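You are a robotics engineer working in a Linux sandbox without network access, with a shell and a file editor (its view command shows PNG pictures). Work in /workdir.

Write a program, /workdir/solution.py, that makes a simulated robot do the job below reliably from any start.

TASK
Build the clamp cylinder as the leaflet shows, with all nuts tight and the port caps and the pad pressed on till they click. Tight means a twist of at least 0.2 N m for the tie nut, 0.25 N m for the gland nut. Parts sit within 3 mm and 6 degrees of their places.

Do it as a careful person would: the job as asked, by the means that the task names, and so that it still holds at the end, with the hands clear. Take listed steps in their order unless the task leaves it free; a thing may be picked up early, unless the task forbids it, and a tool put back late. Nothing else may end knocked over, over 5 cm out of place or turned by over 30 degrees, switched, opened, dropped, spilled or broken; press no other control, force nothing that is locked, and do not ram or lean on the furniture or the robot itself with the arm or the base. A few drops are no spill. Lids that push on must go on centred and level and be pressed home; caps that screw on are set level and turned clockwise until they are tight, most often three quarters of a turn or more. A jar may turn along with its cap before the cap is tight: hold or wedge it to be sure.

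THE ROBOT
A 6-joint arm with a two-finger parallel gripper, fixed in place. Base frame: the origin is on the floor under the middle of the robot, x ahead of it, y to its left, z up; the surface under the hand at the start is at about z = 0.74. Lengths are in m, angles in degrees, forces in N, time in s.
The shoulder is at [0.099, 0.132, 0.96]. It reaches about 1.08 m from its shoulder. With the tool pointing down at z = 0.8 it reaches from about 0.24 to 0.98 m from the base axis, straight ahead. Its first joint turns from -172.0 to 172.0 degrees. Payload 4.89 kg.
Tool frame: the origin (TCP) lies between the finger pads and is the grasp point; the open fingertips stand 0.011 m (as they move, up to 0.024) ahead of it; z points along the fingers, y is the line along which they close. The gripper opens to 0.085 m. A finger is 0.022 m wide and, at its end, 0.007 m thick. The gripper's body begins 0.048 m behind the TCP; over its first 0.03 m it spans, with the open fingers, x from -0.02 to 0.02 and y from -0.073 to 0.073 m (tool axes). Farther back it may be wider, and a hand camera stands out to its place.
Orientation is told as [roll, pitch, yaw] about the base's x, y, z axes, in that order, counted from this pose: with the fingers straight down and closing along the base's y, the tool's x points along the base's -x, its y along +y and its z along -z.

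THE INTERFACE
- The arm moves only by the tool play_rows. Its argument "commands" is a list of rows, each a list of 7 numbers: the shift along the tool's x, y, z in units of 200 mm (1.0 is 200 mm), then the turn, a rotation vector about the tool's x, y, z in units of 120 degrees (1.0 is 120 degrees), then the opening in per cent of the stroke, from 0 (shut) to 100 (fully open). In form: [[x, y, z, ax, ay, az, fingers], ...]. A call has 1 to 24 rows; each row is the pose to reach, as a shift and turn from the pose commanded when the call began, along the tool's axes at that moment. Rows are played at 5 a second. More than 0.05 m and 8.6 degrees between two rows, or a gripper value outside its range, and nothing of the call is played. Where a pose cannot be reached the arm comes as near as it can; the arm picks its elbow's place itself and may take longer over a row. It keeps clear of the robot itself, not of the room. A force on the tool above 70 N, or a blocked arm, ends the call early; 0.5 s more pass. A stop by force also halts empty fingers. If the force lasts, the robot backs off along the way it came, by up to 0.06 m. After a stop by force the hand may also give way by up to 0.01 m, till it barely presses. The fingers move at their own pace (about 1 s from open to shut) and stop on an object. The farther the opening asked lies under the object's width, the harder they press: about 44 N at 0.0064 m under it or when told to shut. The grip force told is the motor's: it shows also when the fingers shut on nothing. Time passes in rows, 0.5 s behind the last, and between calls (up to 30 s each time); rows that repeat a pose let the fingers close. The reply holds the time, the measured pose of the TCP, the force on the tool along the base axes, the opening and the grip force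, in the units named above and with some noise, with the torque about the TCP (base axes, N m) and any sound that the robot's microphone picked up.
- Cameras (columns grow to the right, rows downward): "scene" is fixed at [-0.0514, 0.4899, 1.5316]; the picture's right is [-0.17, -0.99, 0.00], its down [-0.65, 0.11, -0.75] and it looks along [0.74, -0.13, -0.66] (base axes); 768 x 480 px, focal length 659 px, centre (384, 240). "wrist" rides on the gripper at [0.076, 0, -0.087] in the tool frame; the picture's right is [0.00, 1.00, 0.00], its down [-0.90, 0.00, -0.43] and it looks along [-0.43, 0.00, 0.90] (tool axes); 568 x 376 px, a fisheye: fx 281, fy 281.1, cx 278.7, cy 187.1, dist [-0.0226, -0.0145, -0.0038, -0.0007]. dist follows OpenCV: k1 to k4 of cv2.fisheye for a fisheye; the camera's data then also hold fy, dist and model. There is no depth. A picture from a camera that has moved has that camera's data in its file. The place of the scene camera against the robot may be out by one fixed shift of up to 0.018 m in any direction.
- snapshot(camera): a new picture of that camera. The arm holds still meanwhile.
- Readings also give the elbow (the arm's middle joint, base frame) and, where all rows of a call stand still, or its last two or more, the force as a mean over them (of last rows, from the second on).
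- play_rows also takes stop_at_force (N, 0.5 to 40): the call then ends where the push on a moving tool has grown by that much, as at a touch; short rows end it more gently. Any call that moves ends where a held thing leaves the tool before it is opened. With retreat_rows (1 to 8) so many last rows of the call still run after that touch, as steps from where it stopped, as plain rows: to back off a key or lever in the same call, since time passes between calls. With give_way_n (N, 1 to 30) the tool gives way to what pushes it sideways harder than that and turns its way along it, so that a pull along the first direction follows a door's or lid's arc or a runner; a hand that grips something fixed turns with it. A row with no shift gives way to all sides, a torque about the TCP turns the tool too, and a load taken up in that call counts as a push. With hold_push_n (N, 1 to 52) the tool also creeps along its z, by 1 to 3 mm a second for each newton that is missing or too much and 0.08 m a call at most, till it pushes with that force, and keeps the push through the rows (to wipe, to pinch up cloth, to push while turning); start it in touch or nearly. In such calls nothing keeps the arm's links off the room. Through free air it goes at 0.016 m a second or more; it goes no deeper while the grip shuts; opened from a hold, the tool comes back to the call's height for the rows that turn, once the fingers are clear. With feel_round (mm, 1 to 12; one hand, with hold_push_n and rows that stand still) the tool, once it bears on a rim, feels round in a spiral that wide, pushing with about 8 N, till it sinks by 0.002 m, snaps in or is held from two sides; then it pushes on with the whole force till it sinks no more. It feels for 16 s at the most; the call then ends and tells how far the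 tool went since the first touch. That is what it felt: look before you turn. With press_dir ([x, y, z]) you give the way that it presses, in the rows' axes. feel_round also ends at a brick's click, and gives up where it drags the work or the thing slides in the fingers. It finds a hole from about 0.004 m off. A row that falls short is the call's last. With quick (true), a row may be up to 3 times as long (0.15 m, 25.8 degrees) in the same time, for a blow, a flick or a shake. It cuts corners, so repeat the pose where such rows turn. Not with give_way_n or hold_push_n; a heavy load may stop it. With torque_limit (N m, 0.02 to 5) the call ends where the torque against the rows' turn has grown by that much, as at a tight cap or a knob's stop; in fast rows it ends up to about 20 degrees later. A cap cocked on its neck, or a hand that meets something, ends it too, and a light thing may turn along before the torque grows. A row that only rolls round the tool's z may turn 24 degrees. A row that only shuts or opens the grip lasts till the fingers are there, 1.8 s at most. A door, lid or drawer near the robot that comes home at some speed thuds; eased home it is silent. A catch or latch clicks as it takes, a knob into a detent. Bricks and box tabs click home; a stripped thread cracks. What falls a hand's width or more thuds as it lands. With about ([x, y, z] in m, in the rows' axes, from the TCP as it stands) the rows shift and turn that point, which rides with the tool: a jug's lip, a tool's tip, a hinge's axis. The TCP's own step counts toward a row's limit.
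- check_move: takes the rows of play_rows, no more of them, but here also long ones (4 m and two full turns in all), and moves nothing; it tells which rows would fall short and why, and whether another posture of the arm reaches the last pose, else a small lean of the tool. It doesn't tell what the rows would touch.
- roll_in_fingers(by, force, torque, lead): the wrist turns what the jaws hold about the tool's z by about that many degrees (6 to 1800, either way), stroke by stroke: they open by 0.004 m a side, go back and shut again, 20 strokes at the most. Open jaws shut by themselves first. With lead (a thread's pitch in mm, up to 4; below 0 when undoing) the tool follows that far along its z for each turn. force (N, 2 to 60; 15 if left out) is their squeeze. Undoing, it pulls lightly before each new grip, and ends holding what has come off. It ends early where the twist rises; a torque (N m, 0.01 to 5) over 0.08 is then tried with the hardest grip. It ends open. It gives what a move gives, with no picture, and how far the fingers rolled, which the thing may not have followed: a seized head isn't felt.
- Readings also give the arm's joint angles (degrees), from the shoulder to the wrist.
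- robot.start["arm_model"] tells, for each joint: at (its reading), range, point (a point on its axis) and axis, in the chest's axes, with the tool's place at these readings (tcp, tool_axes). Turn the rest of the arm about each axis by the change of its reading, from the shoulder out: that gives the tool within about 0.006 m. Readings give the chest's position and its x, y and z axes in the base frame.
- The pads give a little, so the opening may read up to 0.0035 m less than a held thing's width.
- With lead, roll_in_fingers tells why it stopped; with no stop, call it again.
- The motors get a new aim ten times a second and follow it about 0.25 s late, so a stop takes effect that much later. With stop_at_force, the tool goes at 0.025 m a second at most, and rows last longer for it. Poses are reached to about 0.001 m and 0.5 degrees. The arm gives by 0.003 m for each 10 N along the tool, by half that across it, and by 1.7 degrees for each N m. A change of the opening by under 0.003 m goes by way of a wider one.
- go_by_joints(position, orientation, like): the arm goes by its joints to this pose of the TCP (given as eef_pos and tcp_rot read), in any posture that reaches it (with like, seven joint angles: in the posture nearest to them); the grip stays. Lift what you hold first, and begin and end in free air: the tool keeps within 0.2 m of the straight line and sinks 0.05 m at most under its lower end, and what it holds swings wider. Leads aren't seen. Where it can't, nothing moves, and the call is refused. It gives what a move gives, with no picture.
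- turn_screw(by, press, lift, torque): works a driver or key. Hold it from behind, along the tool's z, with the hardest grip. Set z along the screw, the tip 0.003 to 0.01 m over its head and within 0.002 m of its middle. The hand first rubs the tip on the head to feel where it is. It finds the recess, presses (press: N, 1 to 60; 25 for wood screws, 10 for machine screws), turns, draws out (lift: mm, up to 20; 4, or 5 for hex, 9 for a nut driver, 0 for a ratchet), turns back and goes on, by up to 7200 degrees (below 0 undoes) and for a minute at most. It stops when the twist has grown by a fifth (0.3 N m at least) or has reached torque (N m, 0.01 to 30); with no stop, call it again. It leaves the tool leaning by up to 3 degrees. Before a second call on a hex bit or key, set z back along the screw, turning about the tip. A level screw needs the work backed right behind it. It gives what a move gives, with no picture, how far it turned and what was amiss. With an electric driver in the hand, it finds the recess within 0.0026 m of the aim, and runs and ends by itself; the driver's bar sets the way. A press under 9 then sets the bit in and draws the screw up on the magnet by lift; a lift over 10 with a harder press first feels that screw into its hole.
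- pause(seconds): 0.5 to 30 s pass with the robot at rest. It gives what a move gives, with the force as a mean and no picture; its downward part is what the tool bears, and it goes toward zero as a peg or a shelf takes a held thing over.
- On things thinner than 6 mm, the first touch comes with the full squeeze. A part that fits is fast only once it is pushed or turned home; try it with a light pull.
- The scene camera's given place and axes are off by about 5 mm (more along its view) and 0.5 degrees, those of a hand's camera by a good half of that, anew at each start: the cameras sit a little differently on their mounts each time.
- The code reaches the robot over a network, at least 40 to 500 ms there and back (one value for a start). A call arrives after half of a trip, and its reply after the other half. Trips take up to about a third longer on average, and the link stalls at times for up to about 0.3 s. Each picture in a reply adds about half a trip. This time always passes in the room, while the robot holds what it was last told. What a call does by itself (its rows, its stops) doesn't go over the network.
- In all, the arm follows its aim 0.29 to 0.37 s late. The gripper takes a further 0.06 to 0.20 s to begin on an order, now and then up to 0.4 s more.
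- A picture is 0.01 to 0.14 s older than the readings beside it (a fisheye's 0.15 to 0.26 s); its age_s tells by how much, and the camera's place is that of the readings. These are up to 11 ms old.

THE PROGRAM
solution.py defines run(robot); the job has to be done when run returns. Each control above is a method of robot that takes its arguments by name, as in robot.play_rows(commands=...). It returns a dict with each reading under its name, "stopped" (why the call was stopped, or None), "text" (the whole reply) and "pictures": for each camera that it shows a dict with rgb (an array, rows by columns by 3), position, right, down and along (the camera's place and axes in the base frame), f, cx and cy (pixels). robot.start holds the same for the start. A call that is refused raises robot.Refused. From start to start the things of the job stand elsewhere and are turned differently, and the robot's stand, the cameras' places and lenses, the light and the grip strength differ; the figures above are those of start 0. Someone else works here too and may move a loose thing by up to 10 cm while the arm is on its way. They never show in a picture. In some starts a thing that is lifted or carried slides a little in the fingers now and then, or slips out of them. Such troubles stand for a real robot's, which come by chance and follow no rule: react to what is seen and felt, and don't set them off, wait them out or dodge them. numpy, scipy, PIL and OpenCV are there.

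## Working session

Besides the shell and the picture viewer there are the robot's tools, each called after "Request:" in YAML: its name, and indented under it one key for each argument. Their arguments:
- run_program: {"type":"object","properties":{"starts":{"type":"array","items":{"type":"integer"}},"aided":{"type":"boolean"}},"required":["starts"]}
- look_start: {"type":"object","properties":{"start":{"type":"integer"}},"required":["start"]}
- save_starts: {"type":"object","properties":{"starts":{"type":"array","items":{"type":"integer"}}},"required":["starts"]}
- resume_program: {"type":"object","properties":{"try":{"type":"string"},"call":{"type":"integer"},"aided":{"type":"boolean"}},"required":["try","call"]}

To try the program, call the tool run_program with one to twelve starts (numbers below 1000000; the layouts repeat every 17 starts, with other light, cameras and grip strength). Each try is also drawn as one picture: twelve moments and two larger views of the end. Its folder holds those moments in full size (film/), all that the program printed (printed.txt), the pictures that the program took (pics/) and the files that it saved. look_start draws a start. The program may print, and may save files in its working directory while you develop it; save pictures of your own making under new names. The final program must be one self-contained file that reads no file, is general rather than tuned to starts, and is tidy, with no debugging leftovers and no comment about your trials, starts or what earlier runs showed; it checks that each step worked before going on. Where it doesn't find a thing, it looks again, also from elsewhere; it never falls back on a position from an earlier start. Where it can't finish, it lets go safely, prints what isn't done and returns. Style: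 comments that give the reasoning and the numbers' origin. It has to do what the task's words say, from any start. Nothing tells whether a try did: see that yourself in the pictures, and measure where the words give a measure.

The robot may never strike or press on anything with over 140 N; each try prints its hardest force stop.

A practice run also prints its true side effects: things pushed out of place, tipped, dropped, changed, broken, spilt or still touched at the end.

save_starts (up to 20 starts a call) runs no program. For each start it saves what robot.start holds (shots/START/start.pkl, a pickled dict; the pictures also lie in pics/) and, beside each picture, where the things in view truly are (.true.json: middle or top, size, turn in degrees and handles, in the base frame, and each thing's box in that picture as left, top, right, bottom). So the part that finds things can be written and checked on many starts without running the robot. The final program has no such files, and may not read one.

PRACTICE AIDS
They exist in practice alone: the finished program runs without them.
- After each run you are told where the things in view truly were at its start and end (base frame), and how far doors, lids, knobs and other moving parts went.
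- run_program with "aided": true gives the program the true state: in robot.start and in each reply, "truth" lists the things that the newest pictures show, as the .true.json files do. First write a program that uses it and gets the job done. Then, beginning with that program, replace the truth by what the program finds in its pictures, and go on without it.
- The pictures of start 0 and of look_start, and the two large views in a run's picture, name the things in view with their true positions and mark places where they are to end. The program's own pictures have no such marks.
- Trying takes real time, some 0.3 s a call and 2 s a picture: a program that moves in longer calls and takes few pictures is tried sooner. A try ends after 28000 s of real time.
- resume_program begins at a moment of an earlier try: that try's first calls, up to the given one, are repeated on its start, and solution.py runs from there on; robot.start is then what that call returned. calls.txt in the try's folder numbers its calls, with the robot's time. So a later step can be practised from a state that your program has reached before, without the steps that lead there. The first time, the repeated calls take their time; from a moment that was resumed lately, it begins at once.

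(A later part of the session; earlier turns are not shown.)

```bash
cd /workdir && cat src/b_vision.py
```

```text
# ------------------------------------------------------------------------------------------------ seeing

class View:
    """A picture with its camera.  gap is the gripper's opening, for a picture of the hand camera."""

    def __init__(self, picture, gap=None, mount=Pose(np.zeros(3), np.eye(3))):
        u, _, v = np.linalg.svd(np.array([picture['right'], picture['down'], picture['along']], float).T)
        self.told = Pose(np.array(picture['position'], float), u @ v)
        self.camera = self.told @ mount
        self.focal = np.array([picture['f'], picture.get('fy', picture['f'])])
        self.centre = np.array([picture['cx'], picture['cy']])
        self.fisheye = np.r_[picture['dist'][::-1], 1] if picture.get('model') == 'fisheye' else None
        self.rgb = np.asarray(picture['rgb'])
        rgb = self.rgb.astype(np.float32)
        # The square root evens out the grain between dark and bright places.
        self.image = cv2.GaussianBlur(16 * np.sqrt(rgb + 4), (0, 0), 0.7)
        self.slopes = slopes(self.image)
        self.blurs = {0: self.slopes}
        self.usable = np.ones(rgb.shape[:2], np.uint8)
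        if gap is not None:
            rows, columns = np.indices(rgb.shape[:2])
            self.usable[np.hypot(columns - self.centre[0], rows - self.centre[1]) > 0.97 * self.focal[0]] = 0
            tool = self.told @ CAMERA.inverse()
            for piece in gripper_pieces(gap):
                corners = self.project(tool.world(piece.reshape(-1, 3)))
                cv2.fillConvexPoly(self.usable, cv2.convexHull(np.round(corners).astype(np.int32)), 0)
        self.usable = cv2.erode(self.usable, np.ones((7, 7), np.uint8), borderValue=0) > 0
        self.tint = self._tint(rgb)

    def _tint(self, rgb):
        """Log brightness, red/green and blue/green relative to the bench, which cancels light and colour cast."""
        red, green, blue = np.log(cv2.GaussianBlur(rgb, (0, 0), 0.8) + 6).transpose(2, 0, 1)
        tint = np.dstack([(red + green + blue) / 3, red - green, blue - green])
        # The bench is the commonest beige, and always fills much of the middle of the picture.
        h, w = self.usable.shape
        middle = np.s_[:h * 5 // 6:2, w // 5:w * 4 // 5:2]
        beige = tint[middle][self.usable[middle]]
        beige = beige[(beige[:, 0] > 4) & (np.abs(beige[:, 1] - 0.12) < 0.2) & (np.abs(beige[:, 2] + 0.32) < 0.2)]
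        if len(beige) < 100:
            return tint - np.float32([4.8, 0.12, -0.29])
        counts, a, b = np.histogram2d(beige[:, 1], beige[:, 2], 40, [[-0.08, 0.32], [-0.52, -0.12]])
        i, j = np.unravel_index(cv2.GaussianBlur(counts, (0, 0), 1).argmax(), counts.shape)
        near = np.hypot(beige[:, 1] - a[i] - 0.005, beige[:, 2] - b[j] - 0.005) < 0.03
        return tint - np.median(beige[near], 0)

    def blurred(self, pixels):
        if pixels not in self.blurs:
            self.blurs[pixels] = cv2.GaussianBlur(self.slopes, (0, 0), pixels)
        return self.blurs[pixels]

    def without(self, bodies):
        """The usable pixels that show none of these bodies, or no more than a thin floor."""
        free = np.ones(self.usable.shape, np.uint8)
        for corners in (corners for body in bodies for corners in body.hulls() if np.ptp(corners[:, 2]) > 3.2 * MM):
            cv2.fillConvexPoly(free, cv2.convexHull(np.rint(self.project(corners)).astype(np.int32)), 0)
        return self.usable & (cv2.erode(free, np.ones((7, 7), np.uint8)) > 0)

    def project(self, points):
        q = self.camera.local(points)
        if self.fisheye is None:
            return q[..., :2] / q[..., 2:].clip(1e-3) * self.focal + self.centre
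        side = np.hypot(q[..., 0], q[..., 1]) + 1e-12
        angle = np.arctan2(side, q[..., 2]).clip(0, 1.4)
        return q[..., :2] * (angle * np.polyval(self.fisheye, angle ** 2) / side)[..., None] * self.focal + self.centre

    def on_level(self, pixels, z):
        """Where the rays of these pixels meet the level z."""
        off = (np.asarray(pixels, float) - self.centre) / self.focal
        size = np.linalg.norm(off, axis=-1, keepdims=True) + 1e-12
        angle = np.arctan(size)
        if self.fisheye is not None:
            for _ in range(8):
                angle = size / np.polyval(self.fisheye, angle ** 2)
        ray = np.concatenate([off / size * np.sin(angle), np.cos(angle)], -1) @ self.camera.R.T
        return self.camera.p + ray * (z - self.camera.p[2]) / np.minimum(ray[..., 2:], -0.05)

    def at(self, layer, pixels):
        """The nearest pixels of one of the picture's layers."""
        h, w = self.usable.shape
        return layer[np.rint(pixels[..., 1]).astype(int).clip(0, h - 1),
                     np.rint(pixels[..., 0]).astype(int).clip(0, w - 1)]

    def grain(self, point):
        """The size of a pixel at this point."""
        return np.linalg.norm(point - self.camera.p) / self.focal[0]

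    def edges(self, body, others=(), spacing=2.5):
        """The body's visible edge points, with their pixels and the edges' normals in the picture."""
        points, directions = body.outline(self.camera.p, spacing * self.grain(body.middle))
        pixels = self.project(points)
        seen = self.at(self.usable, pixels)
        for other in others:
            if other is not body and np.linalg.norm(other.middle - body.middle) < 0.25:
                seen[seen] = ~other.hides(points[seen], self.camera.p)
        along = unit(self.project(points + 0.1 * MM * directions) - pixels)
        return points[seen], pixels[seen], along[seen][:, ::-1] * [-1, 1]

    def nearest_edge(self, pixels, normals, reach):
        """Distance along each normal to the best colour step within reach (sub-pixel), and its strength."""
        steps = np.arange(-reach - 1, reach + 1.01, 0.5)
        track = (pixels[:, None] + normals[:, None] * steps[:, None]).T[::-1]
        colours = np.stack([map_coordinates(self.image[..., c], track, order=1, mode='nearest').T for c in range(3)])
        slope = np.linalg.norm(colours[..., 2:] - colours[..., :-2], axis=0)
        left, mid, right, steps = slope[:, :-2], slope[:, 1:-1], slope[:, 2:], steps[2:-2]
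        merit = mid * ((mid >= left) & (mid > right)) * np.exp(-(steps / reach) ** 2)
        best = np.arange(len(pixels)), merit.argmax(1)
        fine = 0.25 * (left - right)[best] / np.minimum((left - 2 * mid + right)[best], -1e-6)
        return steps[best[1]] + fine.clip(-0.25, 0.25), mid[best] * (merit[best] > 0)

    def from_above(self, layer, centre, half, cell):
        """A layer as seen from straight above on the level of centre; rows run along y, columns along x."""
        n = 8 * int(np.ceil(half / cell / 4))
        coarse = (np.arange(-8, n + 8, 8) + 3.5 - n / 2) * cell
        grid = centre + np.stack([*np.meshgrid(coarse, coarse), np.zeros((len(coarse),) * 2)], -1)
        pixels = cv2.resize(self.project(grid).astype(np.float32), None, fx=8, fy=8)[8:-8, 8:-8]
        return cv2.remap(layer.astype(np.float32), pixels, None, cv2.INTER_LINEAR)


def slopes(image):
    """The structure tensor (xx, xy, yy) of a colour picture."""
    dx, dy = cv2.Sobel(image, -1, 1, 0) / 8, cv2.Sobel(image, -1, 0, 1) / 8
    return np.dstack([(dx * dx).sum(2), (dx * dy).sum(2), (dy * dy).sum(2)])


def edginess(tensor, normal):
    """Near 1 for a strong edge with this normal, 0 for a blank place, below 0 for an edge that runs across."""
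    xx, xy, yy = tensor[..., 0], tensor[..., 1], tensor[..., 2]
    across = xx * normal[..., 0] ** 2 + 2 * xy * normal[..., 0] * normal[..., 1] + yy * normal[..., 1] ** 2
    across, along = np.sqrt(across.clip(0)), np.sqrt((xx + yy - across).clip(0))
    return (across - along) / (across + along + 4)  # 4: about three times the grain's slope


def coloured(tint, colour):
    """Which pixels have this colour.  The bench's own ratios vary by only 0.02; the limits lie well outside."""
    light, red, blue = tint[..., 0], tint[..., 1], tint[..., 2]
    if colour == 'bench':
        return (np.abs(red) < 0.06) & (blue > -0.12) & (blue < 0.045 - 0.05 * light.clip(-1, 0)) & (light > -0.9)
    if colour == 'steel':
        return (red > -0.22) & (red < 0.05) & (blue < 0.5) & ((blue > 0.03) | (light > 0.3))
    if colour == 'yellow':
        return (blue < -0.3) & (red > -0.2) & (red < 0.45)
    if colour == 'green':
        return (red < -0.3) & (blue < 0.2)
    if colour == 'blue':
        return (blue > 0.42) & (red < -0.15)
    # Glare takes red and orange straight towards white (-0.1, 0.27), so they are told apart by their way from there.
    return (red > 0.3) & ((blue > 0.2 - 0.58 * red) if colour == 'red' else (blue < 0.23 - 0.4 * red))


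def agreement(views, body, others=()):
    """Mean edginess along the body's visible edges: 0.4 to 0.7 for a true pose, under 0.25 for a wrong one."""
    values = []
    for view in views:
        _, pixels, normals = view.edges(body, others)
        values.append(edginess(view.at(view.slopes, pixels), normals))
    values = np.concatenate(values)
    return values.sum() / (len(values) + 4)


def closeness(views, body, others=()):
    """Like agreement(), but for each picture, and an edge counts only as far as it is sharp and right on the outline."""
    values = []
    for view in views:
        _, pixels, normals = view.edges(body, others)
        distance, strength = view.nearest_edge(pixels, normals, 2.5)
        merit = edginess(view.at(view.slopes, pixels), normals).clip(0) * (strength > 0) * np.exp(-distance ** 2)
        values.append(merit.sum() / (len(merit) + 4))
    return np.array(values)


def colour_share(views, body, others=()):
    """The share of the body's visible skin, on the faces and the wall, that has its colour."""
    points, around = [], heading(ALL_ROUND)
    for _, (_, _, radius, bore, bottom, top) in body.kind.solids[:1 if body.standing else 2]:
        points += [around * (radius + max(bore, radius / 2)) / 2 + Z * z for z in (bottom, top)]
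        if body.kind.colour != 'steel' or body.lying:  # an upright steel wall mirrors the bench
            points.append(around * radius + Z * (bottom + top) / 2)
    points = body.pose.world(np.vstack(points))
    values = [np.zeros(1)]
    for view in views:
        pixels = view.project(points)
        seen = view.at(view.usable, pixels)
        for other in (body, *others):
            seen &= ~other.hides(points, view.camera.p)
        values.append(coloured(view.at(view.tint, pixels[seen]), body.kind.colour))
    return np.concatenate(values).mean()


def shows(views, body, others=()):
    """Whether the pictures show a body that has been fitted to them.  A lying one has fewer sharp edges to show."""
    edges, colour = (0.18, 0.4) if body.lying else (0.27, 0.3)
    return body.score > edges and colour_share(views, body, others) > colour


def moved(body, step, axes):
    """The body shifted by step[:3] and turned about its middle by step[3:], both along the given axes."""
    return Body(body.kind, body.pose.turned(axes @ step[3:], body.middle).shifted(axes @ step[:3]), body.score)


def robust_step(residuals, slopes_, prior, scale):
    """One Gauss-Newton step with Cauchy weights; prior is where the parameters stand, in units of their doubt."""
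    step = np.zeros(len(prior))
    for _ in range(8):
        weighted = slopes_.T / (1 + ((residuals + slopes_ @ step) / scale) ** 2)
        step = -np.linalg.solve(weighted @ slopes_ + np.eye(len(prior)), weighted @ residuals + prior)
    return step


def edge_equations(view, body, others, reach):
    """Edge points, their normals scaled by how much each is trusted, and their misfits in the same scale."""
    points, pixels, normals = view.edges(body, others)
    distance, strength = view.nearest_edge(pixels, normals, reach)
    trust = np.where(strength > 3, np.minimum(strength / 15, 1), 0)
    return points, pixels, normals * trust[:, None], -distance * trust


def fit(views, body, doubt, others=(), axes=np.eye(3), reaches=(4, 2.5, 1.5, 1.5)):
    """Moves the body onto the pictures' edges.  doubt: how far (mm, degrees) it may be off along each axis."""
    doubt = np.asarray(doubt) * [MM, MM, MM, DEG, DEG, DEG]
    others = [other for other in others if other is not body]
    total = np.zeros(6)
    for reach in reaches:
        now = moved(body, total * doubt, axes)
        rows, misfits = [], []
        for view in views:
            points, pixels, normals, misfit = edge_equations(view, now, others, reach)
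            motions = list(axes.T) + [np.cross(axis, points - now.middle) for axis in axes.T]
            rows.append(np.stack([((view.project(points + 1e-5 * m) - pixels) * normals).sum(1) / 1e-5
                                  for m in motions], 1) * doubt)
            misfits.append(misfit)
        # Neighbouring points share their errors, so each counts as if it were good to only 1.5 pixels.
        total += robust_step(np.concatenate(misfits) / 1.5, np.vstack(rows) / 1.5, total, reach / 6)
    result = moved(body, total * doubt, axes)
    result.score = agreement(views, result, others)
    return result


def best_shift(views, body, shifts, others=(), blur=0.0):
    """The body at that one of the shifts where its edges agree best.  With blur, edges so far off still count."""
    total, count = np.zeros(len(shifts)), 4
    for view in views:
        points, _, normals = view.edges(body, others, 4)
        tensor = view.blurred(round(blur / view.grain(body.middle)))
        total += edginess(view.at(tensor, view.project(points + shifts[:, None])), normals).sum(1)
        count += len(points)
    return Body(body.kind, body.pose.shifted(shifts[total.argmax()]), total.max() / count)


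def lattice(a, b, half, step):
    """Shifts along directions a and b, up to half in each."""
    t = np.arange(-half, half + step / 2, step)
    return (t[:, None, None] * a + t[:, None] * b).reshape(-1, 3)


def calibrate(views, base):
    """Fits the hand camera's mounting error and the base's pose together; returns both."""
    mount = Pose(np.zeros(3), np.eye(3))
    # Doubts from the data sheet (3 mm, more along the view, 0.3 degrees); the base stands level on the bench.
    doubt = np.array([3 * MM, 3 * MM, 5 * MM] + [0.3 * DEG] * 3 + [20 * MM, 20 * MM, 1 * MM, 5 * DEG])
    total, first = np.zeros(10), base
    # At first the pictures disagree by more than an edge search reaches, so each gets a match of its own.
    matches = [fit([view], best_shift([view], base, lattice(X, Y, 27 * MM, 1.5 * MM)), (5, 5, 15, 0, 0, 2))
               for view in views]
    for reach in (2.5, 6, 4, 2.5, 1.5, 1.5):
        rows, misfits = [], []
        for view, match in zip(views, matches):
            points, found, normals, misfit = edge_equations(view, match, (), reach)
            points = base.pose.world(match.pose.local(points))
            pixels = view.project(points)
            axes = view.camera.R.T
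            motions = (list(-axes) + [np.cross(-axis, points - view.camera.p) for axis in axes]
                       + [X, Y, Z, np.cross(Z, points - base.middle)])
            rows.append(np.stack([((view.project(points + 1e-5 * m) - pixels) * normals).sum(1) / 1e-5
                                  for m in motions], 1) * doubt)
            misfits.append(misfit + ((pixels - found) * normals).sum(1))
        total += robust_step(np.concatenate(misfits) / 3, np.vstack(rows) / 3, total, reach / 12)
        values = total * doubt
        mount = Pose(values[:3], turn(values[3:6]))
        base = moved(first, np.r_[values[6:9], 0, 0, values[9]], np.eye(3))
        matches = [base] * len(views)
        for view in views:
            view.camera = view.told @ mount
    base.score = agreement(views, base)
    return mount, base


def rims(view, kind, centre, half, count):
    """Places of the foot, within half of centre, where a ring like the kind's upper rim shows."""
    _, _, radius, bore, _, top = kind.solids[0][1]
    cell = max(0.8 * view.grain(centre), half / 320)
    level = centre + Z * top
    tensor = slopes(view.from_above(view.image, level, half, cell)) * np.float32((view.grain(centre) / cell) ** 2)
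    tensor *= view.from_above(view.usable, level, half, cell)[..., None] > 0.99
    merit = np.zeros(tensor.shape[:2], np.float32)
    radii = [radius, bore] if bore else [radius]
    for normal in heading(np.arange(10) * 18 * DEG)[:, :2]:
        edge = edginess(tensor, normal.astype(np.float32))
        for r in radii + [-r for r in radii]:
            merit += cv2.warpAffine(edge, np.c_[np.eye(2), normal * r / cell], edge.shape[::-1]) / (20 * len(radii))
    size = 2 * int(radius / cell) + 1
    paint = view.from_above(coloured(view.tint, kind.colour), level, half, cell)
    merit *= (cv2.blur(paint, (size, size)) * 6).clip(0, 1)
    rows, columns = np.nonzero((merit == cv2.dilate(merit, np.ones((size, size), np.uint8))) & (merit > 0.15))
    order = np.argsort(-merit[rows, columns])[:count]
    return centre + np.c_[columns - len(merit) / 2, rows - len(merit) / 2, 0 * rows][order] * cell


ON_BENCH = (5, 5, 0, 0, 0, 0)


def settle_standing(views, kind, place, others=()):
    """The best fit of a part that stands upright near this place."""
    if kind.round:
        return fit(views, Body(kind, upright(place)), ON_BENCH, others, reaches=(3, 2, 1.5))
    # The square plate fits in four ways; the whole outline and the port's coloured collar tell them apart.
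    turns = [Body(kind, upright(place, yaw)) for yaw in np.arange(0, 180 if kind is BASE else 90, 4) * DEG]
    body = fit(views, max(turns, key=lambda b: agreement(views[:1], b)), (5, 5, 0, 0, 0, 5), others)
    _, (x, _, radius, _, _, top) = kind.solids[-2]
    collar = heading(np.arange(12) * 30 * DEG) * 0.8 * radius + [x, 0, top]
    options = []
    for quarter in range(0, 4, 2 if kind is BASE else 1):
        option = moved(body, np.r_[0, 0, 0, 0, 0, quarter * 90 * DEG], np.eye(3))
        option.score = agreement(views, option, others)
        paint = np.mean([coloured(view.at(view.tint, view.project(option.pose.world(collar))),
                                  'blue' if kind is BASE else 'red') for view in views])
        options.append((option.score + 0.3 * paint, option))
    return fit(views, max(options, key=lambda option: option[0])[1], (2, 2, 0, 0, 0, 2), others, reaches=(2, 1.5))


def on_plate(views, body):
    """Whether the ring that was found has a plate round it, as the head's neck and the base's spigot have."""
    plate = body.kind.solids[1][1]
    points = body.pose.world(heading(np.arange(24) * 15 * DEG) * 0.8 * plate[3] + Z * plate[5])
    bench = [view.at(coloured(view.tint, 'bench'), pixels)[view.at(view.usable, pixels)]
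             for view in views for pixels in [view.project(points)]]
    return np.concatenate([[True], *bench]).mean() < 0.3


def find_standing(views, kind, centre, half, others=(), count=8):
    """Parts of this kind that stand upright on the level of centre, the best first."""
    places = []
    for view in views:
        for place in rims(view, kind, centre, half, count):
            if all(np.linalg.norm(place - known) > 6 * MM for known in places):
                places.append(place)
    found = []
    for place in places:
        first = Body(kind, upright(place))
        if colour_share(views, first, others) < 0.3 or not (kind.round or on_plate(views, first)):
            continue
        nearest_first = sorted(views, key=lambda view: -len(view.edges(first)[0]))
        body = settle_standing(nearest_first, kind, place, others)
        if body.score > 0.2 and colour_share(views, body, others) > 0.4:
            found.append(body)
    return sorted(found, key=lambda body: -body.score)


def identify(views, kind, grounds, others):
    """The best fit of a thing that rests on one of these points, in any way."""
    shifts = grounds - grounds[len(grounds) // 2]
    fits = []
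    for tilt in kind.rests:
        guesses = [best_shift(views, resting(kind, grounds[len(grounds) // 2], tilt * DEG, yaw * DEG), shifts, others,
                              max(0.75 * MM, kind.height / 60))
                   for yaw in range(0, 360 if tilt % 180 or not kind.round else 1, 10)]
        fits += [fit(views, guess, (3, 3, 0, 0, 0, 8), others)
                 for guess in sorted(guesses, key=lambda guess: -guess.score)[:6]]
    return max(fits, key=lambda body: closeness(views, body, others).sum())


def find_tray(views, centre, others):
    """The scrap tray in a list, which is empty if it is not seen.  It is the only wide red thing on the bench."""
    half, cell = 0.6, 5 * MM
    red = sum(view.from_above(coloured(view.tint, 'red') & view.usable, centre + Z * 14 * MM, half, cell)
              for view in views)
    red = cv2.GaussianBlur(red, (0, 0), 30 * MM / cell)
    row, column = np.unravel_index(red.argmax(), red.shape)
    middle = centre + (np.array([column, row, len(red) / 2]) - len(red) / 2) * cell
    tray = identify(views, TRAY, middle + lattice(X, Y, 15 * MM, 1.5 * MM), others)
    return [tray] if red.max() > 0.4 and tray.score > 0.25 else []
```

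```bash
cd /workdir && cat src/c_arm.py
```

```text
# ------------------------------------------------------------------------------------------------ moving

DOWN = np.diag([-1.0, 1.0, -1.0])  # the tool's axes at roll = pitch = yaw = 0
ROLL_LIMIT = 165 * DEG             # the last joint turns 175 degrees either way


class Arm:
    """Moves the tool by absolute poses, and knows which of them the joints can reach."""

    def __init__(self, robot):
        self.robot = robot
        self.reading = robot.start
        self.aim = self.pose  # the commanded pose, from which the rows of a call count
        self.opening = min(self.gap, STROKE)
        self.bite = 0.0       # the gap between the fingers while they carry a part, else 0
        self.sounds = ''
        model = robot.start['arm_model']
        joints, side = np.array(model['point']), np.array(model['axis'][1])
        self.shoulder = joints[0] + robot.start['chest position']
        self.upper_arm, self.forearm = (np.linalg.norm(np.cross(joints[b] - joints[a], side))
                                        for a, b in ((1, 3), (3, 4)))
        self.offset = side @ (joints[5] - joints[0])
        self.wrist = np.linalg.norm(np.cross(joints[6] - joints[5], model['axis'][6]))
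        self.hand = (model['tcp'] - joints[5]) @ model['axis'][6]

    @property
    def pose(self):
        roll, pitch, yaw = np.array(self.reading['tcp_rot']) * DEG
        return Pose(np.array(self.reading['eef_pos']), turn(Z * yaw) @ turn(Y * pitch) @ turn(X * roll) @ DOWN)

    @property
    def gap(self):
        return self.reading['finger_gap']

    def side(self, p, pointing):
        """The direction of the shoulder's, elbow's and first wrist joint's axes."""
        wrist = (p - pointing * self.hand - self.shoulder)[:2]
        return heading(bearing(wrist) - np.arcsin(min(1, self.offset / np.linalg.norm(wrist))) + np.pi / 2)

    def roll(self, pose):
        """The last joint's angle."""
        side = self.side(pose.p, pose.R[:, 2])
        return np.arctan2(side @ pose.R[:, 0], side @ pose.R[:, 1])

    def rolled(self, p, pointing, roll):
        """The pose at p with the fingers pointing that way and the last joint at this angle."""
        x = unit(np.cross(self.side(p, pointing), pointing))
        return Pose(p, np.c_[x, np.cross(pointing, x), pointing] @ turn(Z * roll))

    def links(self, pose):
        """Points on the undersides of the wrist and forearm, or None where the joints can't take the pose."""
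        pointing = pose.R[:, 2]
        side = self.side(pose.p, pointing)
        last = pose.p - pointing * self.hand
        middle = last - unit(np.cross(pointing, side)) * self.wrist
        first = middle - side * self.offset
        span = np.linalg.norm(first - self.shoulder)
        # 8 mm short of a straight elbow, where the arm would lose its stiffness.
        if not 0.2 < span < self.upper_arm + self.forearm - 8 * MM or abs(self.roll(pose)) > ROLL_LIMIT:
            return None
        along = (span ** 2 + self.upper_arm ** 2 - self.forearm ** 2) / (2 * span)
        out = unit(first - self.shoulder)
        elbow = self.shoulder + out * along + np.cross(out, side) * np.sqrt(self.upper_arm ** 2 - along ** 2)
        # Leaning back by 16 degrees, the upper arm would meet the robot's body.
        if np.cross(elbow - self.shoulder, Z) @ side > self.upper_arm * np.sin(12 * DEG):
            return None
        spine = np.vstack([np.linspace(a, b, n) for a, b, n in
                           ((last, middle, 4), (middle, first - side * 0.03, 5), (first, elbow, 12))])
        return (spine[:, None] + 0.055 * unit(np.vstack([-Z, heading(np.arange(8) * 45 * DEG) - 0.7 * Z]))
                ).reshape(-1, 3)

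    def line(self, a, b, step=45 * MM):
        """Poses from a to b, one for each row; the last joint never passes its end."""
        rolls = self.roll(a), self.roll(b)
        n = max(1, int(np.ceil(np.linalg.norm(b.p - a.p) / step - 1e-6)))
        while True:
            poses = [self.rolled(a.p + t * (b.p - a.p), unit(a.R[:, 2] + t * (b.R[:, 2] - a.R[:, 2])),
                                 rolls[0] + t * (rolls[1] - rolls[0])) for t in np.arange(n + 1) / n]
            worst = max(np.linalg.norm(turn_of(u.R.T @ v.R)) for u, v in zip(poses, poses[1:]))
            if worst < 8.4 * DEG:  # a row may turn 8.6 degrees
                return poses[1:]
            n = max(n + 1, int(n * worst / (8.4 * DEG)))

    def call(self, control, **arguments):
        """Runs one of the robot's controls, and returns why it stopped, or ''."""
        try:
            self.reading = getattr(self.robot, control)(**arguments)
        except self.robot.Refused as refusal:
            raise Trouble(f'the robot refused a move ({refusal})') from refusal
        self.sounds += ' '.join(line for line in self.reading['text'].splitlines() if 'heard' in line)
        if control != 'pause':
            self.aim = self.pose
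        stopped = self.reading['stopped'] or ''
        if self.bite and (self.gap < self.bite - 4 * MM or 'left the' in stopped):
            raise Trouble('it slipped out of the fingers')
        return stopped

    def play(self, poses, opening=None, **options):
        """Plays the poses as rows, with one opening or one for each, and returns why that stopped, or ''."""
        openings = np.broadcast_to(self.opening if opening is None else opening, len(poses)).clip(0, STROKE)
        self.opening = openings[-1]
        for first in range(0, len(poses), 24):
            start, batch = self.aim, poses[first:first + 24]
            steps = [start.inverse() @ pose for pose in batch]
            rows = [np.r_[step.p / 0.2, turn_of(step.R) / (120 * DEG), 100 * gap / STROKE].round(7).tolist()
                    for step, gap in zip(steps, openings[first:])]
            stopped = self.call('play_rows', commands=rows, **options)
            # The robot does not tell its aim: it is the last row, or after a touch the nearest point of the rows'
            # line, or after anything else the measured pose.
            if "on the row's line" in stopped and 'stop_at_force' in options:
                way = unit(batch[-1].p - start.p)
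                self.aim = Pose(start.p + way * ((self.pose.p - start.p) @ way), start.R)
            if stopped or 'out of reach' in self.reading['text']:
                return stopped or 'fell short'
            if 'hold_push_n' not in options:
                self.aim = batch[-1]
        return ''

    def go(self, *poses, opening=None, step=45 * MM):
        """Through free air by way of these poses.  Each is repeated, as the arm lags and would cut the corner."""
        rows, last = [], self.aim
        for pose in poses:
            rows += self.line(last, pose, step) + [pose]
            last = pose
        stopped = self.play(rows, opening)
        if stopped:
            raise Trouble(f'a move through free air ended early ({stopped})')
        # Fast moves end up to 1.7 mm off their aim; anything more has crept into the bookkeeping at a stop.
        if np.linalg.norm(self.pose.p - last.p) > 3 * MM:
            self.aim = self.pose

    def go_exactly(self, pose):
        """Slow rows end within 0.5 mm and 0.2 degrees of their aim, so what is left shows where the aim truly is."""
        for _ in range(4):
            self.go(pose, step=2 * MM)
            miss, tilt = self.pose.p - pose.p, turn_of(self.pose.R @ pose.R.T)
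            if np.hypot(*miss[:2]) < 0.7 * MM and abs(miss[2]) < MM and np.linalg.norm(tilt) < 0.5 * DEG:
                break
            self.aim = Pose(pose.p + 0.7 * miss, turn(0.7 * tilt) @ pose.R)

    def feel(self, shift, force, step=2 * MM):
        """Moves by the shift until something pushes back with this force; returns whether it did."""
        n = max(1, int(np.ceil(np.linalg.norm(shift) / step)))
        poses = [self.aim.shifted(shift * (i + 1) / n) for i in range(n)]
        return bool(self.play(poses + poses[-1:], stop_at_force=force))

    def rolls(self, angle, step):
        """Rows that turn the tool about its own axis, clockwise as seen from above."""
        n = max(1, int(np.ceil(abs(angle) / step)))
        return [Pose(self.aim.p, self.aim.R @ turn(Z * angle * (i + 1) / n)) for i in range(n)]

    def roll_by(self, angle, step, **options):
        poses = self.rolls(angle, step)
        return self.play(poses + poses[-1:], **options)

    def regrip(self, pose, wide, tight):
        """Opens, rolls to a pose on the same axis, and shuts.  A row that only rolls may turn 24 degrees."""
        rolls = self.rolls(self.roll(pose) - self.roll(self.aim), 23.9 * DEG)
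        poses = [self.aim, *rolls, *self.line(rolls[-1], pose), pose, pose, pose]
        stopped = self.play(poses, [wide] * (len(poses) - 1) + [tight])
        if stopped:
            raise Trouble(f'the fingers did not get round the nut ({stopped})')

    def grip(self, opening):
        self.bite = 0.0
        self.play([self.aim] * 2, opening)

    def relax(self):
        """Aims at where the tool is, so that it does not spring when the fingers open."""
        self.play([self.pose] * 2)


@cache
def hand_points(gap):
    """Points on the hand's skin, in the tool frame."""
    pieces = gripper_pieces(gap)
    # The camera and the housing opposite it, sized from the scene camera's pictures.
    for half, profile in ((16, [(40, -100), (72, -78), (100, -92), (88, -122)]),
                          (14, [(-36, -60), (-61, -60), (-61, -108), (-36, -108)])):
        pieces.append(np.array([[(x, y, z) for x, z in profile] for y in (-half, half)]) * MM)
    points = [heading(np.arange(24) * 15 * DEG) * 38 * MM - Z * z * MM for z in (78, 110, 150, 190)]
    for near, far in pieces:
        for share in (0, 0.5, 1):
            ring = near + share * (far - near)
            points += [np.linspace(a, b, 2 + int(np.linalg.norm(b - a) / (6 * MM)))[1:]
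                       for a, b in zip(ring, np.roll(ring, 1, 0))]
    return np.vstack(points)


class Bench:
    """A height map of the bench: the known parts by their shapes, all else by where no bare bench was seen."""
    CELL = 2.5 * MM
    HALF = 0.7
    MARGINS = np.array([2.5, 5, 7.5, 12.5, 20]) * MM
    BIG = (70 * MM / CELL) ** 2  # cells of a patch that is too big to be one of the small parts

    def __init__(self, centre):
        self.centre = centre
        self.n = int(2 * self.HALF / self.CELL)
        self.bare, self.hidden, self.covered, self.trodden = np.zeros((4, self.n, self.n), bool)
        self.unknown = self.heights = self.layers = None

    def cells(self, points):
        return np.rint((points - self.centre)[..., :2] / self.CELL + self.n / 2).astype(np.int32).clip(0, self.n - 1)

    def tops(self, bodies):
        """The heights of these bodies over the bench."""
        layer = np.zeros(self.bare.shape, np.float32)
        for corners in (corners for body in bodies for corners in body.hulls()):
            hull = cv2.convexHull(self.cells(corners))
            x, y, w, h = cv2.boundingRect(hull)
            top = corners[:, 2].max() - self.centre[2]
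            patch = cv2.fillConvexPoly(np.zeros((h, w), np.float32), hull - [x, y], top)
            np.maximum(layer[y:y + h, x:x + w], patch, out=layer[y:y + h, x:x + w])
        return layer

    def learn(self, views, bodies):
        """Notes where these pictures show bare bench, a known body in front of it, or something else."""
        for view in views:
            bare = cv2.erode(np.uint8(coloured(view.tint, 'bench') & view.usable), np.ones((2, 2), np.uint8))
            bare &= patch_sizes(bare) > 2500  # the leaflet's pictures have small beige patches
            free = view.without(bodies)
            for cells, pixels in ((self.bare, bare), (self.hidden, view.usable & ~free), (self.covered, free > bare)):
                cells |= view.from_above(pixels, self.centre, self.HALF, self.CELL) > 0.9
        self.trodden |= cv2.dilate(self.tops(bodies), disc(3)) > 0
        # Specks are grain, scratches or shadows.  What is hidden is taken to be like the nearest thing that is seen.
        taken = ~self.bare & ~self.trodden & (self.covered | ~self.hidden)
        taken = cv2.morphologyEx(np.uint8(taken), cv2.MORPH_OPEN, disc(2))
        to_big, to_bare = (cv2.distanceTransform(np.uint8(~cells), cv2.DIST_L2, 3)
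                           for cells in (patch_sizes(taken) > self.BIG, self.bare))
        taken = cv2.morphologyEx(np.float32(taken | (to_big < to_bare)), cv2.MORPH_CLOSE, disc(8))
        taken *= self.tops(bodies) == 0
        # It all counts as 70 mm high, as the steel blocks are, and as rising away from the base like the leaflet,
        # which leans back at 57 degrees and is 265 mm high.
        rays = cv2.warpPolar(taken, (self.n, 1440), (self.n / 2,) * 2, self.n, cv2.WARP_FILL_OUTLIERS)
        depth = cv2.warpPolar(rays.cumsum(1), taken.shape, (self.n / 2,) * 2, self.n,
                              cv2.WARP_INVERSE_MAP | cv2.WARP_FILL_OUTLIERS) * self.CELL
        self.unknown = taken * (0.012 + 1.6 * cv2.dilate(depth, disc(3))).clip(0.07, 0.265)

    def odd_spots(self, views, colours, bodies, near):
        """Points on the open bench where all pictures show a small thing that no known body explains; the clearest
        and nearest first."""
        self.build(bodies, self.centre[2] + 3 * MM)  # the tray's floor is open, too
        level, window = self.centre + Z * 10 * MM, (9, 9)
        open_ = cv2.erode(np.uint8(patch_sizes(self.heights > 0) < self.BIG), disc(1))  # a small one may be the part
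        least, painted, count = np.ones(open_.shape, np.float32), 0, 0
        for view in views:
            free = view.without(bodies)
            paint = free & np.any([coloured(view.tint, colour) for colour in colours], 0)
            seen, paint, tensor = (view.from_above(layer, level, self.HALF, self.CELL)
                                   for layer in (free, paint, view.blurred(1) * free[..., None]))
            xx, xy, yy = cv2.blur(tensor * open_[..., None], window).transpose(2, 0, 1)
            # Edges in two directions: neither glare nor the straight edge of a big thing has them.
            corner = np.sqrt(((xx + yy) / 2 - np.hypot((xx - yy) / 2, xy)).clip(0))
            in_view = cv2.blur(seen, window) > 0.5
            least = np.where(in_view, np.minimum(least, corner / (corner + 4)), least)
            painted = np.maximum(painted, in_view * cv2.blur(paint * open_, window))
            count = count + in_view
        merit = least * (4 * painted).clip(0, 1) * (count / 2).clip(0, 1)
        rows, columns = np.nonzero((merit == cv2.dilate(merit, disc(10))) & (merit > 0.2))
        spots = self.centre + np.c_[columns - self.n / 2, rows - self.n / 2, 0 * rows] * self.CELL
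        return list(spots[np.argsort(0.6 * np.linalg.norm((spots - near)[:, :2], axis=1) - merit[rows, columns])])

    def open_among(self, points):
        """Those of the points that are not under a big unknown thing."""
        x, y = self.cells(points).T
        return points[cv2.dilate(np.uint8(patch_sizes(self.unknown > 0) > self.BIG), disc(1))[y, x] == 0]

    def under(self, point, bodies):
        """The point on the bench, or on the body that stands there.  Thin walls and rods don't count."""
        x, y = self.cells(point)
        return np.r_[point[:2], self.centre[2] + cv2.erode(self.tops(bodies), disc(2))[y, x]]

    def build(self, bodies, floor=0.0):
        """Makes the map for these bodies.  What is no higher than the floor, a level, counts as bench."""
        self.heights = np.maximum(self.unknown, self.tops(bodies))
        self.heights[self.heights < floor - self.centre[2] + MM] = 0
        self.layers = [cv2.dilate(self.heights, disc(round(margin / self.CELL))) for margin in self.MARGINS]

    def room(self, points, aloft=False):
        """The widest of the margins that the points keep from all things, and if aloft from the bench itself, or 0."""
        x, y = self.cells(points).T
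        z = points[:, 2] - self.centre[2]
        room = 0.0
        for margin, layer in zip(self.MARGINS, self.layers):
            if np.any((z < layer[y, x] + margin) & (aloft | (layer[y, x] > 0))):
                break
            room = margin
        return room


def patch_sizes(mask):
    """For each cell of the mask, how many cells hang together with it; 0 outside the mask."""
    _, patches = cv2.connectedComponents(np.uint8(mask))
    return np.bincount(patches.ravel())[patches] * (patches > 0)


def disc(radius):
    return cv2.getStructuringElement(cv2.MORPH_ELLIPSE, (2 * radius + 1,) * 2)
```

```bash
cd /workdir && sed -n 1,380p src/d_job.py
```

```text
# ------------------------------------------------------------------------------------------------ the leaflet

@dataclass(frozen=True)
class Thread:
    pitch: float  # mm
    turn: float   # degrees from the first touch until the nut is tight
    swing: float  # degrees that the hand can roll either way without meeting the piston rod or the wrist's end
    twist: float  # N m that the wrist has to show: what the job asks, and a margin for the sensor's noise


@dataclass(frozen=True, eq=False)
class Place:
    """Where a part belongs; mm and degrees in the base's frame, whose x points to the blue port."""
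    kind: Kind
    home: tuple                          # its foot when it is home
    entry: float                         # height at which its foot meets the first thing that it has to fit
    touch: float                         # height at which lowering it ends
    facings: tuple = (0, 90, 180, 270)   # bearings of the hand camera that leave room for the hand
    thread: Thread = None
    clicks: bool = False


# The leaflet's steps, with the heights as they were felt on the parts.  The stop ring is let go just over the
# barrel and slides down the rod: lower down, the palm would meet the rod's end.
TIE_THREAD, GLAND_THREAD = Thread(1.25, 2240, 60, 0.30), Thread(1.55, 1450, 120, 0.37)
LEAFLET = [[Place(BARREL, (0, 0, 26.3), 31.5, 26.3)],
           [Place(ROD, (0, 0, 31.9), 81, 31.9)],
           [Place(RING, (0, 0, 51.4), 157, 88)],
           [Place(HEAD, (0, 0, 76.9), 101, 77.2)],
           [Place(NUT, (i * TIE, j * TIE, 96.8), 105.5, 104.5, (45 * i * j, 45 * i * j + 180), TIE_THREAD)
            for i, j in CORNERS],
           [Place(BLUE_CAP, (76.2, 0, 29), 36.7, 30.3, (0,), clicks=True),
            Place(RED_CAP, (-76.2, 0, 99.8), 108.3, 101.2, clicks=True)],
           [Place(BUSH, (0, 0, 95.3), 157, 95.3)],
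           [Place(WIPER, (0, 0, 119), 157, 119)],
           [Place(GLAND, (0, 0, 104.2), 157, 109.8, thread=GLAND_THREAD)],
           [Place(PAD, (0, 0, 148.4), 157, 149, clicks=True)]]


# ------------------------------------------------------------------------------------------------ grasps

@dataclass(frozen=True)
class Grasp:
    facing: float       # bearing of the hand camera from the fingers
    lean: float = 0.0   # of the hand towards that bearing
    shift: float = 0.0  # of the fingers towards that bearing, away from the part's middle
    right: float = 0.0  # lean that is taken back before the part is set down again, which turns it over

    @property
    def axes(self):
        return turn(Z * (self.facing + np.pi)) @ DOWN @ turn(Y * -self.lean)

    def width(self, part):
        """Of the part between the fingers, which may take a lying one by its ends."""
        return part.kind.height if abs(self.axes[:, 1] @ part.pose.R[:, 2]) > 0.7 else part.kind.width

    def on(self, part):
        """The tool's pose on the part."""
        kind, ground = part.kind, part.ground
        # A leaning finger's lower corner (11 mm from its middle) has to stay over the ground, or the head's plate.
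        least = (kind.tips if kind is HEAD else 3 * MM) + 11 * MM * abs(np.sin(self.lean))
        wanted = kind.tips if part.standing else part.middle[2] - ground[2] - 10 * MM
        # Leaning fingers reach past the middle, but so little that the part is the lower when it is turned over.
        past = min(0.75 * kind.waist, 11 * MM) * np.sin(self.lean)
        tips = ground + Z * max(least, wanted) + heading(self.facing) * (self.shift - past)
        return Pose(tips - self.axes[:, 2] * tip_reach(self.width(part)), self.axes)


# The widest leans, a quarter turn apart: the camera on one side and its housing on the other clear the bench by 25 mm.
FORWARD, BACKWARD = 43 * DEG, -47 * DEG


def ways_to_take(part):
    """Groups of grasps, the most useful first: those that right a fallen part, then those that only move it."""
    facings = ALL_ROUND
    if part.lying:
        top = bearing(part.pose.R[:, 2])
        yield [Grasp(top, FORWARD, right=part.tilt), Grasp(top + np.pi, BACKWARD, right=-part.tilt)]
        facings = top + np.add.outer([0, 90, 180, 270], [0, -12, 12]).ravel() * DEG
    elif not part.standing:
        yield [Grasp(facing, lean, right=np.sign(lean) * np.pi / 2)
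               for facing, lean in product(facings, (FORWARD, BACKWARD))]
    for shifts, lean in product(([0], [-6 * MM, 6 * MM]), np.array([0, 12, 20, 27, 34, 41]) * DEG):
        yield [Grasp(*way) for way in product(facings, {lean, -lean}, shifts)]


# ------------------------------------------------------------------------------------------------ the job

BENCH_Z = 0.74
HOVER = 60 * MM     # over a grasp: the fingertips clear every part, and the camera sees the one below them
OVERLOOK = 0.195    # height of the TCP over the bench at which the fingertips clear the finished cylinder
CONVINCING = 0.3    # see agreement()
TRIES = 8


class Job:
    def __init__(self, robot):
        self.robot = robot
        self.arm = Arm(robot)
        self.mount = Pose(np.zeros(3), np.eye(3))
        self.base = self.bench = None
        self.trays = []    # the scrap tray, if it has been seen
        self.loose = []    # parts on the bench
        self.placed = {}   # the part at each place that is done
        self.held = None   # the part in the fingers, in the tool frame
        self.let_go = {}   # the end of the last stroke on each nut, see on_nut()
        self.hints = []    # spots where a part was last seen before it was given up for lost
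        self.blanks = []   # spots on the bench that looked odd, but where there was no part
        self.misses = []   # the tool's poses in grasps that went wrong
        self.surveys = self.steps_done = 0

    @property
    def mounted(self):
        return [self.base, *self.placed.values()]

    @property
    def bodies(self):
        return self.loose + self.mounted + self.trays

    @property
    def carried(self):
        return Body(self.held.kind, self.arm.pose @ self.held.pose)

    def height(self, body):
        """Of its foot over the bench, in mm."""
        return self.base.pose.local(body.pose.p)[2] / MM

    def at(self, place, height=None):
        """The part on its place, at home or at this height.  The head's port points away from the base's."""
        foot = np.r_[place.home[:2], place.home[2] if height is None else height] * MM
        return Body(place.kind, self.base.pose @ upright(foot, np.pi))

    # ---- looking

    def look(self, camera='wrist'):
        picture = self.robot.snapshot(camera=camera)['pictures'][camera]
        return View(picture, self.arm.gap, self.mount) if camera == 'wrist' else View(picture)

    def viewpoint(self, target, roll, height, lean=0.0, ahead=20 * DEG):
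        """A pose with the TCP at this height in which the camera sees the target so far ahead of the tool's axis."""
        pose = self.arm.rolled(target, -Z, roll)
        pose = Pose(pose.p, pose.R @ turn(Y * -lean))
        ray = pose.R @ turn(Y * -ahead) @ Z
        eye = pose.R @ CAMERA.p
        return self.within_reach(Pose(target + ray * (height + eye[2] - target[2]) / ray[2] - eye, pose.R))

    def within_reach(self, pose):
        """The pose, moved towards the middle of the arm's reach (0.55 m from the shoulder) as far as needed."""
        for _ in range(60):
            if self.arm.links(pose) is not None:
                break
            out = (pose.p - self.arm.shoulder) * [1, 1, 0]
            pose = pose.shifted(10 * MM * unit(out) * np.sign(0.55 - np.linalg.norm(out)))
        return pose

    def base_sightings(self):
        """Where the base may be: as the scene camera shows it, or else as the hand camera does on a sweep."""
        scene = self.look('scene')
        middle = scene.on_level(scene.centre, BENCH_Z)
        yield from find_standing([scene], BASE, middle, 0.45, count=6)[:2]
        for shift in sorted(lattice(X, Y, 0.25, 0.25), key=np.linalg.norm):
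            pose = self.viewpoint(middle + shift, 0, BENCH_Z + 0.3, ahead=12 * DEG)
            self.arm.play(self.arm.line(self.arm.aim, pose) + [pose], STROKE)  # falling short does no harm here
            yield from find_standing([self.look()], BASE, middle + shift, 0.25, count=6)[:1]

    def find_base(self):
        """Finds the base, and calibrates the hand camera on it from four sides."""
        for rough in self.base_sightings():
            poses = [self.viewpoint(rough.pose.p + Z * 0.04, roll * DEG, BENCH_Z + 0.175, lean * DEG)
                     for roll, lean in ((-120, 0), (-40, 15), (40, -15), (120, 0))]
            above = poses[0].shifted(Z * 0.125)
            self.arm.go(above, opening=STROKE)
            found = find_standing([self.look()], BASE, rough.pose.p, 0.06, count=3)
            if not found or found[0].score < CONVINCING:
                continue
            views = []
            for pose in poses:
                self.arm.go(pose)
                views.append(self.look())
            mount, base = calibrate(views, found[0])
            note('base', mm(base.pose.p), round(rough.score, 2), round(found[0].score, 2), round(base.score, 2))
            if base.score > CONVINCING:
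                self.mount, self.base, self.bench = mount, base, Bench(base.pose.p)
                self.bench.learn(views, [base])
                return
            self.arm.go(above)
        raise Trouble('the base is nowhere to be seen')

    def overview(self):
        """Pictures of the bench from four places over it, each time from another side."""
        side = bearing(self.base.pose.R[:, 1]) + (0, 60, -60)[self.surveys % 3] * DEG
        self.surveys += 1
        views = []
        for x, y in ((-0.22, -0.03), (-0.22, 0.2), (0.22, 0.2), (0.22, -0.03)):
            target = self.base.pose.world([x, y, 0])
            roll = wrap(bearing(self.arm.rolled(target, -Z, 0).R[:, 0]) - side)
            self.travel(self.viewpoint(target, roll, BENCH_Z + 0.3, ahead=12 * DEG), STROKE)
            views.append(self.look())
        return views

    def missing(self):
        """The kinds of the parts that are neither on their places nor known to be on the bench."""
        wanted = Counter(place.kind for step in LEAFLET for place in step if place not in self.placed)
        return list(wanted - Counter(body.kind for body in self.loose))

    def is_vacant(self, spot):
        """Whether neither a known part nor a place on the cylinder is there; a port's collar looks like its cap."""
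        known = self.loose + [self.at(place) for step in LEAFLET for place in step]
        return all(np.linalg.norm((spot - body.middle)[:2]) > 15 * MM for body in known)

    def survey(self):
        """Brings the list of loose parts up to date."""
        last_place = self.arm.pose.p  # a part that has just slipped out is likely to be near
        views = self.overview()
        self.trays = find_tray(views, self.base.pose.p, self.mounted) or self.trays
        self.loose = [body for body in self.loose
                      if shows(views, fit(views, body, (1.5, 1.5, 0, 0, 0, 2), self.bodies), self.bodies)]
        known = len(self.loose)
        found = [body for kind in self.missing()
                 for body in find_standing(views, kind, self.base.pose.world([0, 0.07, 0]), 0.5, self.bodies)]
        for body in sorted(found, key=lambda body: -body.score):
            if body.score > CONVINCING and body.kind in self.missing() and self.is_vacant(body.middle):
                self.loose.append(body)
        note('survey', known, [(b.kind.name, round(float(b.score), 2)) for b in self.loose[known:]][-3:], 'missing', [k.name for k in self.missing()], 'tray', [(mm(self.base.pose.local(t.pose.p)), round(t.score, 2)) for t in self.trays])
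        self.bench.learn(views, self.bodies)
        # The parts are laid out upright.  One that turns up later may have fallen, and from this high a part on its
        # head looks much like one on its foot.
        for body in self.loose[known:] if self.surveys > 1 else []:
            if body.kind.round:
                self.loose.remove(body)
                self.examine(body.ground)
        if self.missing():
            self.search(views, last_place)
        self.hints = []

    def search(self, views, near):
        """Looks for the missing parts on the flat tops of the cylinder, and wherever the bench looks odd."""
        spots = self.bench.odd_spots(views, {kind.colour for kind in self.missing()}, self.bodies, near)
        for kind, level in product(self.missing(), np.array([10.7, 25.5, 97]) * MM):  # foot plate, block and head
            for body in find_standing(views, kind, self.base.pose.p + Z * level, 0.11, self.bodies, 4):
                if body.score > CONVINCING and abs(self.bench.under(body.middle, self.mounted)[2] - body.pose.p[2]) < 2 * MM:
                    spots.insert(0, body.ground)
        fresh = [spot for spot in spots if all(np.linalg.norm(spot - old) > 15 * MM for old in self.blanks)]
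        if not fresh:
            self.blanks = []
        for spot in fresh[:1] + self.hints + fresh[1:4]:
            if any(kind.round for kind in self.missing()) and self.is_vacant(spot) and not self.examine(spot):
                self.blanks.append(spot)

    def examine(self, spot):
        """Looks closely at a spot from three sides; returns whether a missing part rests there, in whatever way."""
        kinds = [kind for kind in self.missing() if kind.round]
        spot = self.bench.under(spot, self.mounted + self.trays)
        tallest = max(kind.height for kind in kinds)
        grounds = self.bench.open_among(spot + lattice(X, Y, max(24 * MM, tallest / 3), max(1.5 * MM, tallest / 40)))
        self.bench.build(self.bodies)
        views = []
        for roll in sorted(np.array([-120, 0, 120]) * DEG, key=lambda roll: roll * -self.arm.roll(self.arm.aim)):
            poses = (self.viewpoint(spot + Z * 10 * MM, roll, height, 12 * DEG, 25 * DEG)
                     for height in np.arange(spot[2] + tallest + 0.05, BENCH_Z + 0.3, 15 * MM))
            pose = next((pose for pose in poses if self.room(pose, STROKE) >= 12 * MM), None)
            if pose:
                self.travel(pose, STROKE)
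                views.append(self.look())
        if not views or not len(grounds):
            return False
        # The edge of a big thing can fit a lying part well in one picture, but not in two.
        fits = [identify(views, kind, grounds, self.bodies) for kind in kinds]
        merits = [np.median(closeness(views, part, self.bodies)) * shows(views, part, self.bodies) for part in fits]
        part = fits[np.argmax(merits)]
        note('examined', mm(self.base.pose.local(spot))[:2], part.kind.name, 'tilt', round(part.tilt / DEG), 'at', mm(self.base.pose.local(part.middle)), 'score %.2f close %.2f colour %.2f' % (part.score, max(merits), colour_share(views, part, self.bodies)))
        if max(merits) < 0.15 or not self.is_vacant(part.middle):
            return False
        self.loose.append(part)
        return True

    def in_sight(self, part, pose):
        """Whether nothing on the bench's map stands between the part and the hand camera at this pose."""
        return self.bench.room(np.linspace(part.middle, (pose @ CAMERA).p, 40)) > 0

    def confirm(self, part, leeway):
        """Looks whether a part is still where it was seen, and notes its place more exactly."""
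        others = [body for body in self.bodies if body is not part]
        self.bench.build(others, part.ground[2])
        if not self.in_sight(part, self.arm.pose):
            note('confirm', part.kind.name, 'hidden')
            return
        views = [self.look()]
        sight = unit(part.middle - views[0].camera.p)
        axes = turn(Z * bearing(sight))
        depth = float(sight[2] < -0.5)  # a camera that is low over the bench can't tell how far off the part is
        near = best_shift(views, part, lattice(depth * axes[:, 0], axes[:, 1], 8 * MM, MM), others)
        # The mirror images on a lying steel part can fit nearly as well as its edges, so the nearer fit is favoured.
        seen = max((fit(views, guess, (3 * depth, 3, 0, 0, 0, 5), others, axes) for guess in (part, near)),
                   key=lambda body: body.score - 0.012 * np.linalg.norm(body.middle - part.middle) / MM)
        note('confirm', part.kind.name, mm(seen.pose.p - part.pose.p), round(seen.score, 2), round(colour_share(views, seen, others), 2), depth)
        # From this close, glare and mirror images can take the colour out of a part whose outline is plain to see.
        if not (seen.score > 0.38 or shows(views, seen, others)) or np.linalg.norm(seen.middle - part.middle) > leeway:
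            raise Trouble('it is no longer where it was seen')
        part.pose = seen.pose

    def find_at(self, place):
        """The part, if it is seen at its place or anywhere on the way down to it."""
        over = Grasp(self.facing(place)).on(self.at(place))
        self.travel(over.shifted(Z * (self.base.pose.p[2] + OVERLOOK - over.p[2])))
        views = [self.look()]
        others = [self.base] + [body for where, body in self.placed.items() if where is not place]
        doubt = (1.5, 1.5, 2, 0, 0, 0 if place.kind.round else 2)
        part = fit(views, self.at(place), doubt, others)
        if part.score < 0.4:
            on_the_way = max((self.at(place, z) for z in np.arange(place.home[2], place.entry + 2, 1.5)),
                             key=lambda body: agreement(views, body, others))
            part = max(part, fit(views, on_the_way, doubt, others), key=lambda body: body.score)
        note('find_at', place.kind.name, mm(self.base.pose.local(part.pose.p)), round(part.score, 2), round(colour_share(views, part, others), 2))
        return part if part.score > CONVINCING else None

    def is_home(self, part, place):
        """Within 2.5 mm: the job allows 3, and the pictures are good to about 1."""
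        return part is not None and np.linalg.norm(part.pose.p - self.at(place).pose.p) < 2.5 * MM

    # ---- carrying

    def room(self, pose, opening, held=None, aloft=False):
        """The margin that the arm, the hand and a held part keep from all things at this pose; -1 out of reach."""
        links = self.arm.links(pose)
        if links is None:
            return -1
        points = [links, pose.world(hand_points(round(opening, 3)))]
        if held:
            points.append((pose @ held.pose).world(edge_points(held.kind, 5 * MM)[0]))
        return self.bench.room(np.vstack(points), aloft)

    def travel(self, goal, opening=None):
        """Up, across on the lowest level that is clear, and down to the goal."""
        start = self.arm.aim
        if np.linalg.norm((goal.p - start.p)[:2]) < 5 * MM and np.linalg.norm(turn_of(start.R.T @ goal.R)) < 5 * DEG:
            return self.arm.go(goal, opening=opening)
        width = self.arm.gap if opening is None else opening
        self.bench.build(self.bodies)
        for level in np.arange(max(start.p[2], goal.p[2]), max(start.p[2], goal.p[2], BENCH_Z + 0.35) + MM, 10 * MM):
            a, b = (self.within_reach(pose.shifted(Z * (level - pose.p[2]))) for pose in (start, goal))
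            if all(self.room(pose, width, self.held, True) >= 12 * MM for pose in self.arm.line(a, b, 15 * MM)):
                break
        if np.linalg.norm(a.p - start.p) > MM:
            self.arm.go(a)
        self.arm.go(*[b] * int(np.linalg.norm(b.p - goal.p) > MM), goal, opening=opening)

    def facing(self, place):
        """The bearing of the camera at this place that keeps the wrist nearest to the middle of its range."""
        facings = bearing(self.base.pose.R[:, 0]) + np.array(place.facings) * DEG
        return min(facings, key=lambda facing: abs(self.arm.roll(Grasp(facing).on(self.at(place)))))

    def room_for(self, grasp, part, spare):
        """The margin of this grasp with the fingers so much wider than the part; -1 out of reach."""
        pose, opening = grasp.on(part), grasp.width(part) + spare
        if opening > STROKE or self.arm.links(pose.shifted(Z * HOVER)) is None:
            return -1
        # On their way in, the fingers must not catch anything else, such as the tray's wall.
        return min(self.room(pose, gap) for gap in (opening, grasp.width(part)))

    def plan_grasp(self, part, place):
        """The most useful grasp that there is room for, with the widest margins and the least roll, and its opening."""
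        self.bench.build([body for body in self.bodies if body is not part], part.ground[2])
        for grasps in ways_to_take(part):
            options = []
            for grasp, spare in product(grasps, (16 * MM, 8 * MM)):
                room, pose = self.room_for(grasp, part, spare), grasp.on(part)
                if room <= 0 or any(pose.is_near(miss, 10 * MM, 35 * DEG) for miss in self.misses):
                    continue
                merit = min(room / MM, 12.5) + spare / MM / 4 - 1.5 * abs(self.arm.roll(pose))
                merit += 4 * sum(self.in_sight(part, pose.shifted(Z * z)) for z in (0, HOVER))
                if not part.kind.round and not grasp.lean:
                    # The head goes on in one way only, and hangs level if the fingers close in line with its port.
                    if abs(self.arm.roll(self.at(place).pose @ part.pose.inverse() @ pose)) > ROLL_LIMIT - 15 * DEG:
                        continue
                    merit += 4 * abs(pose.R[:, 1] @ part.pose.R[:, 0])
                options.append((merit, grasp, grasp.width(part) + spare))
            if options:
```

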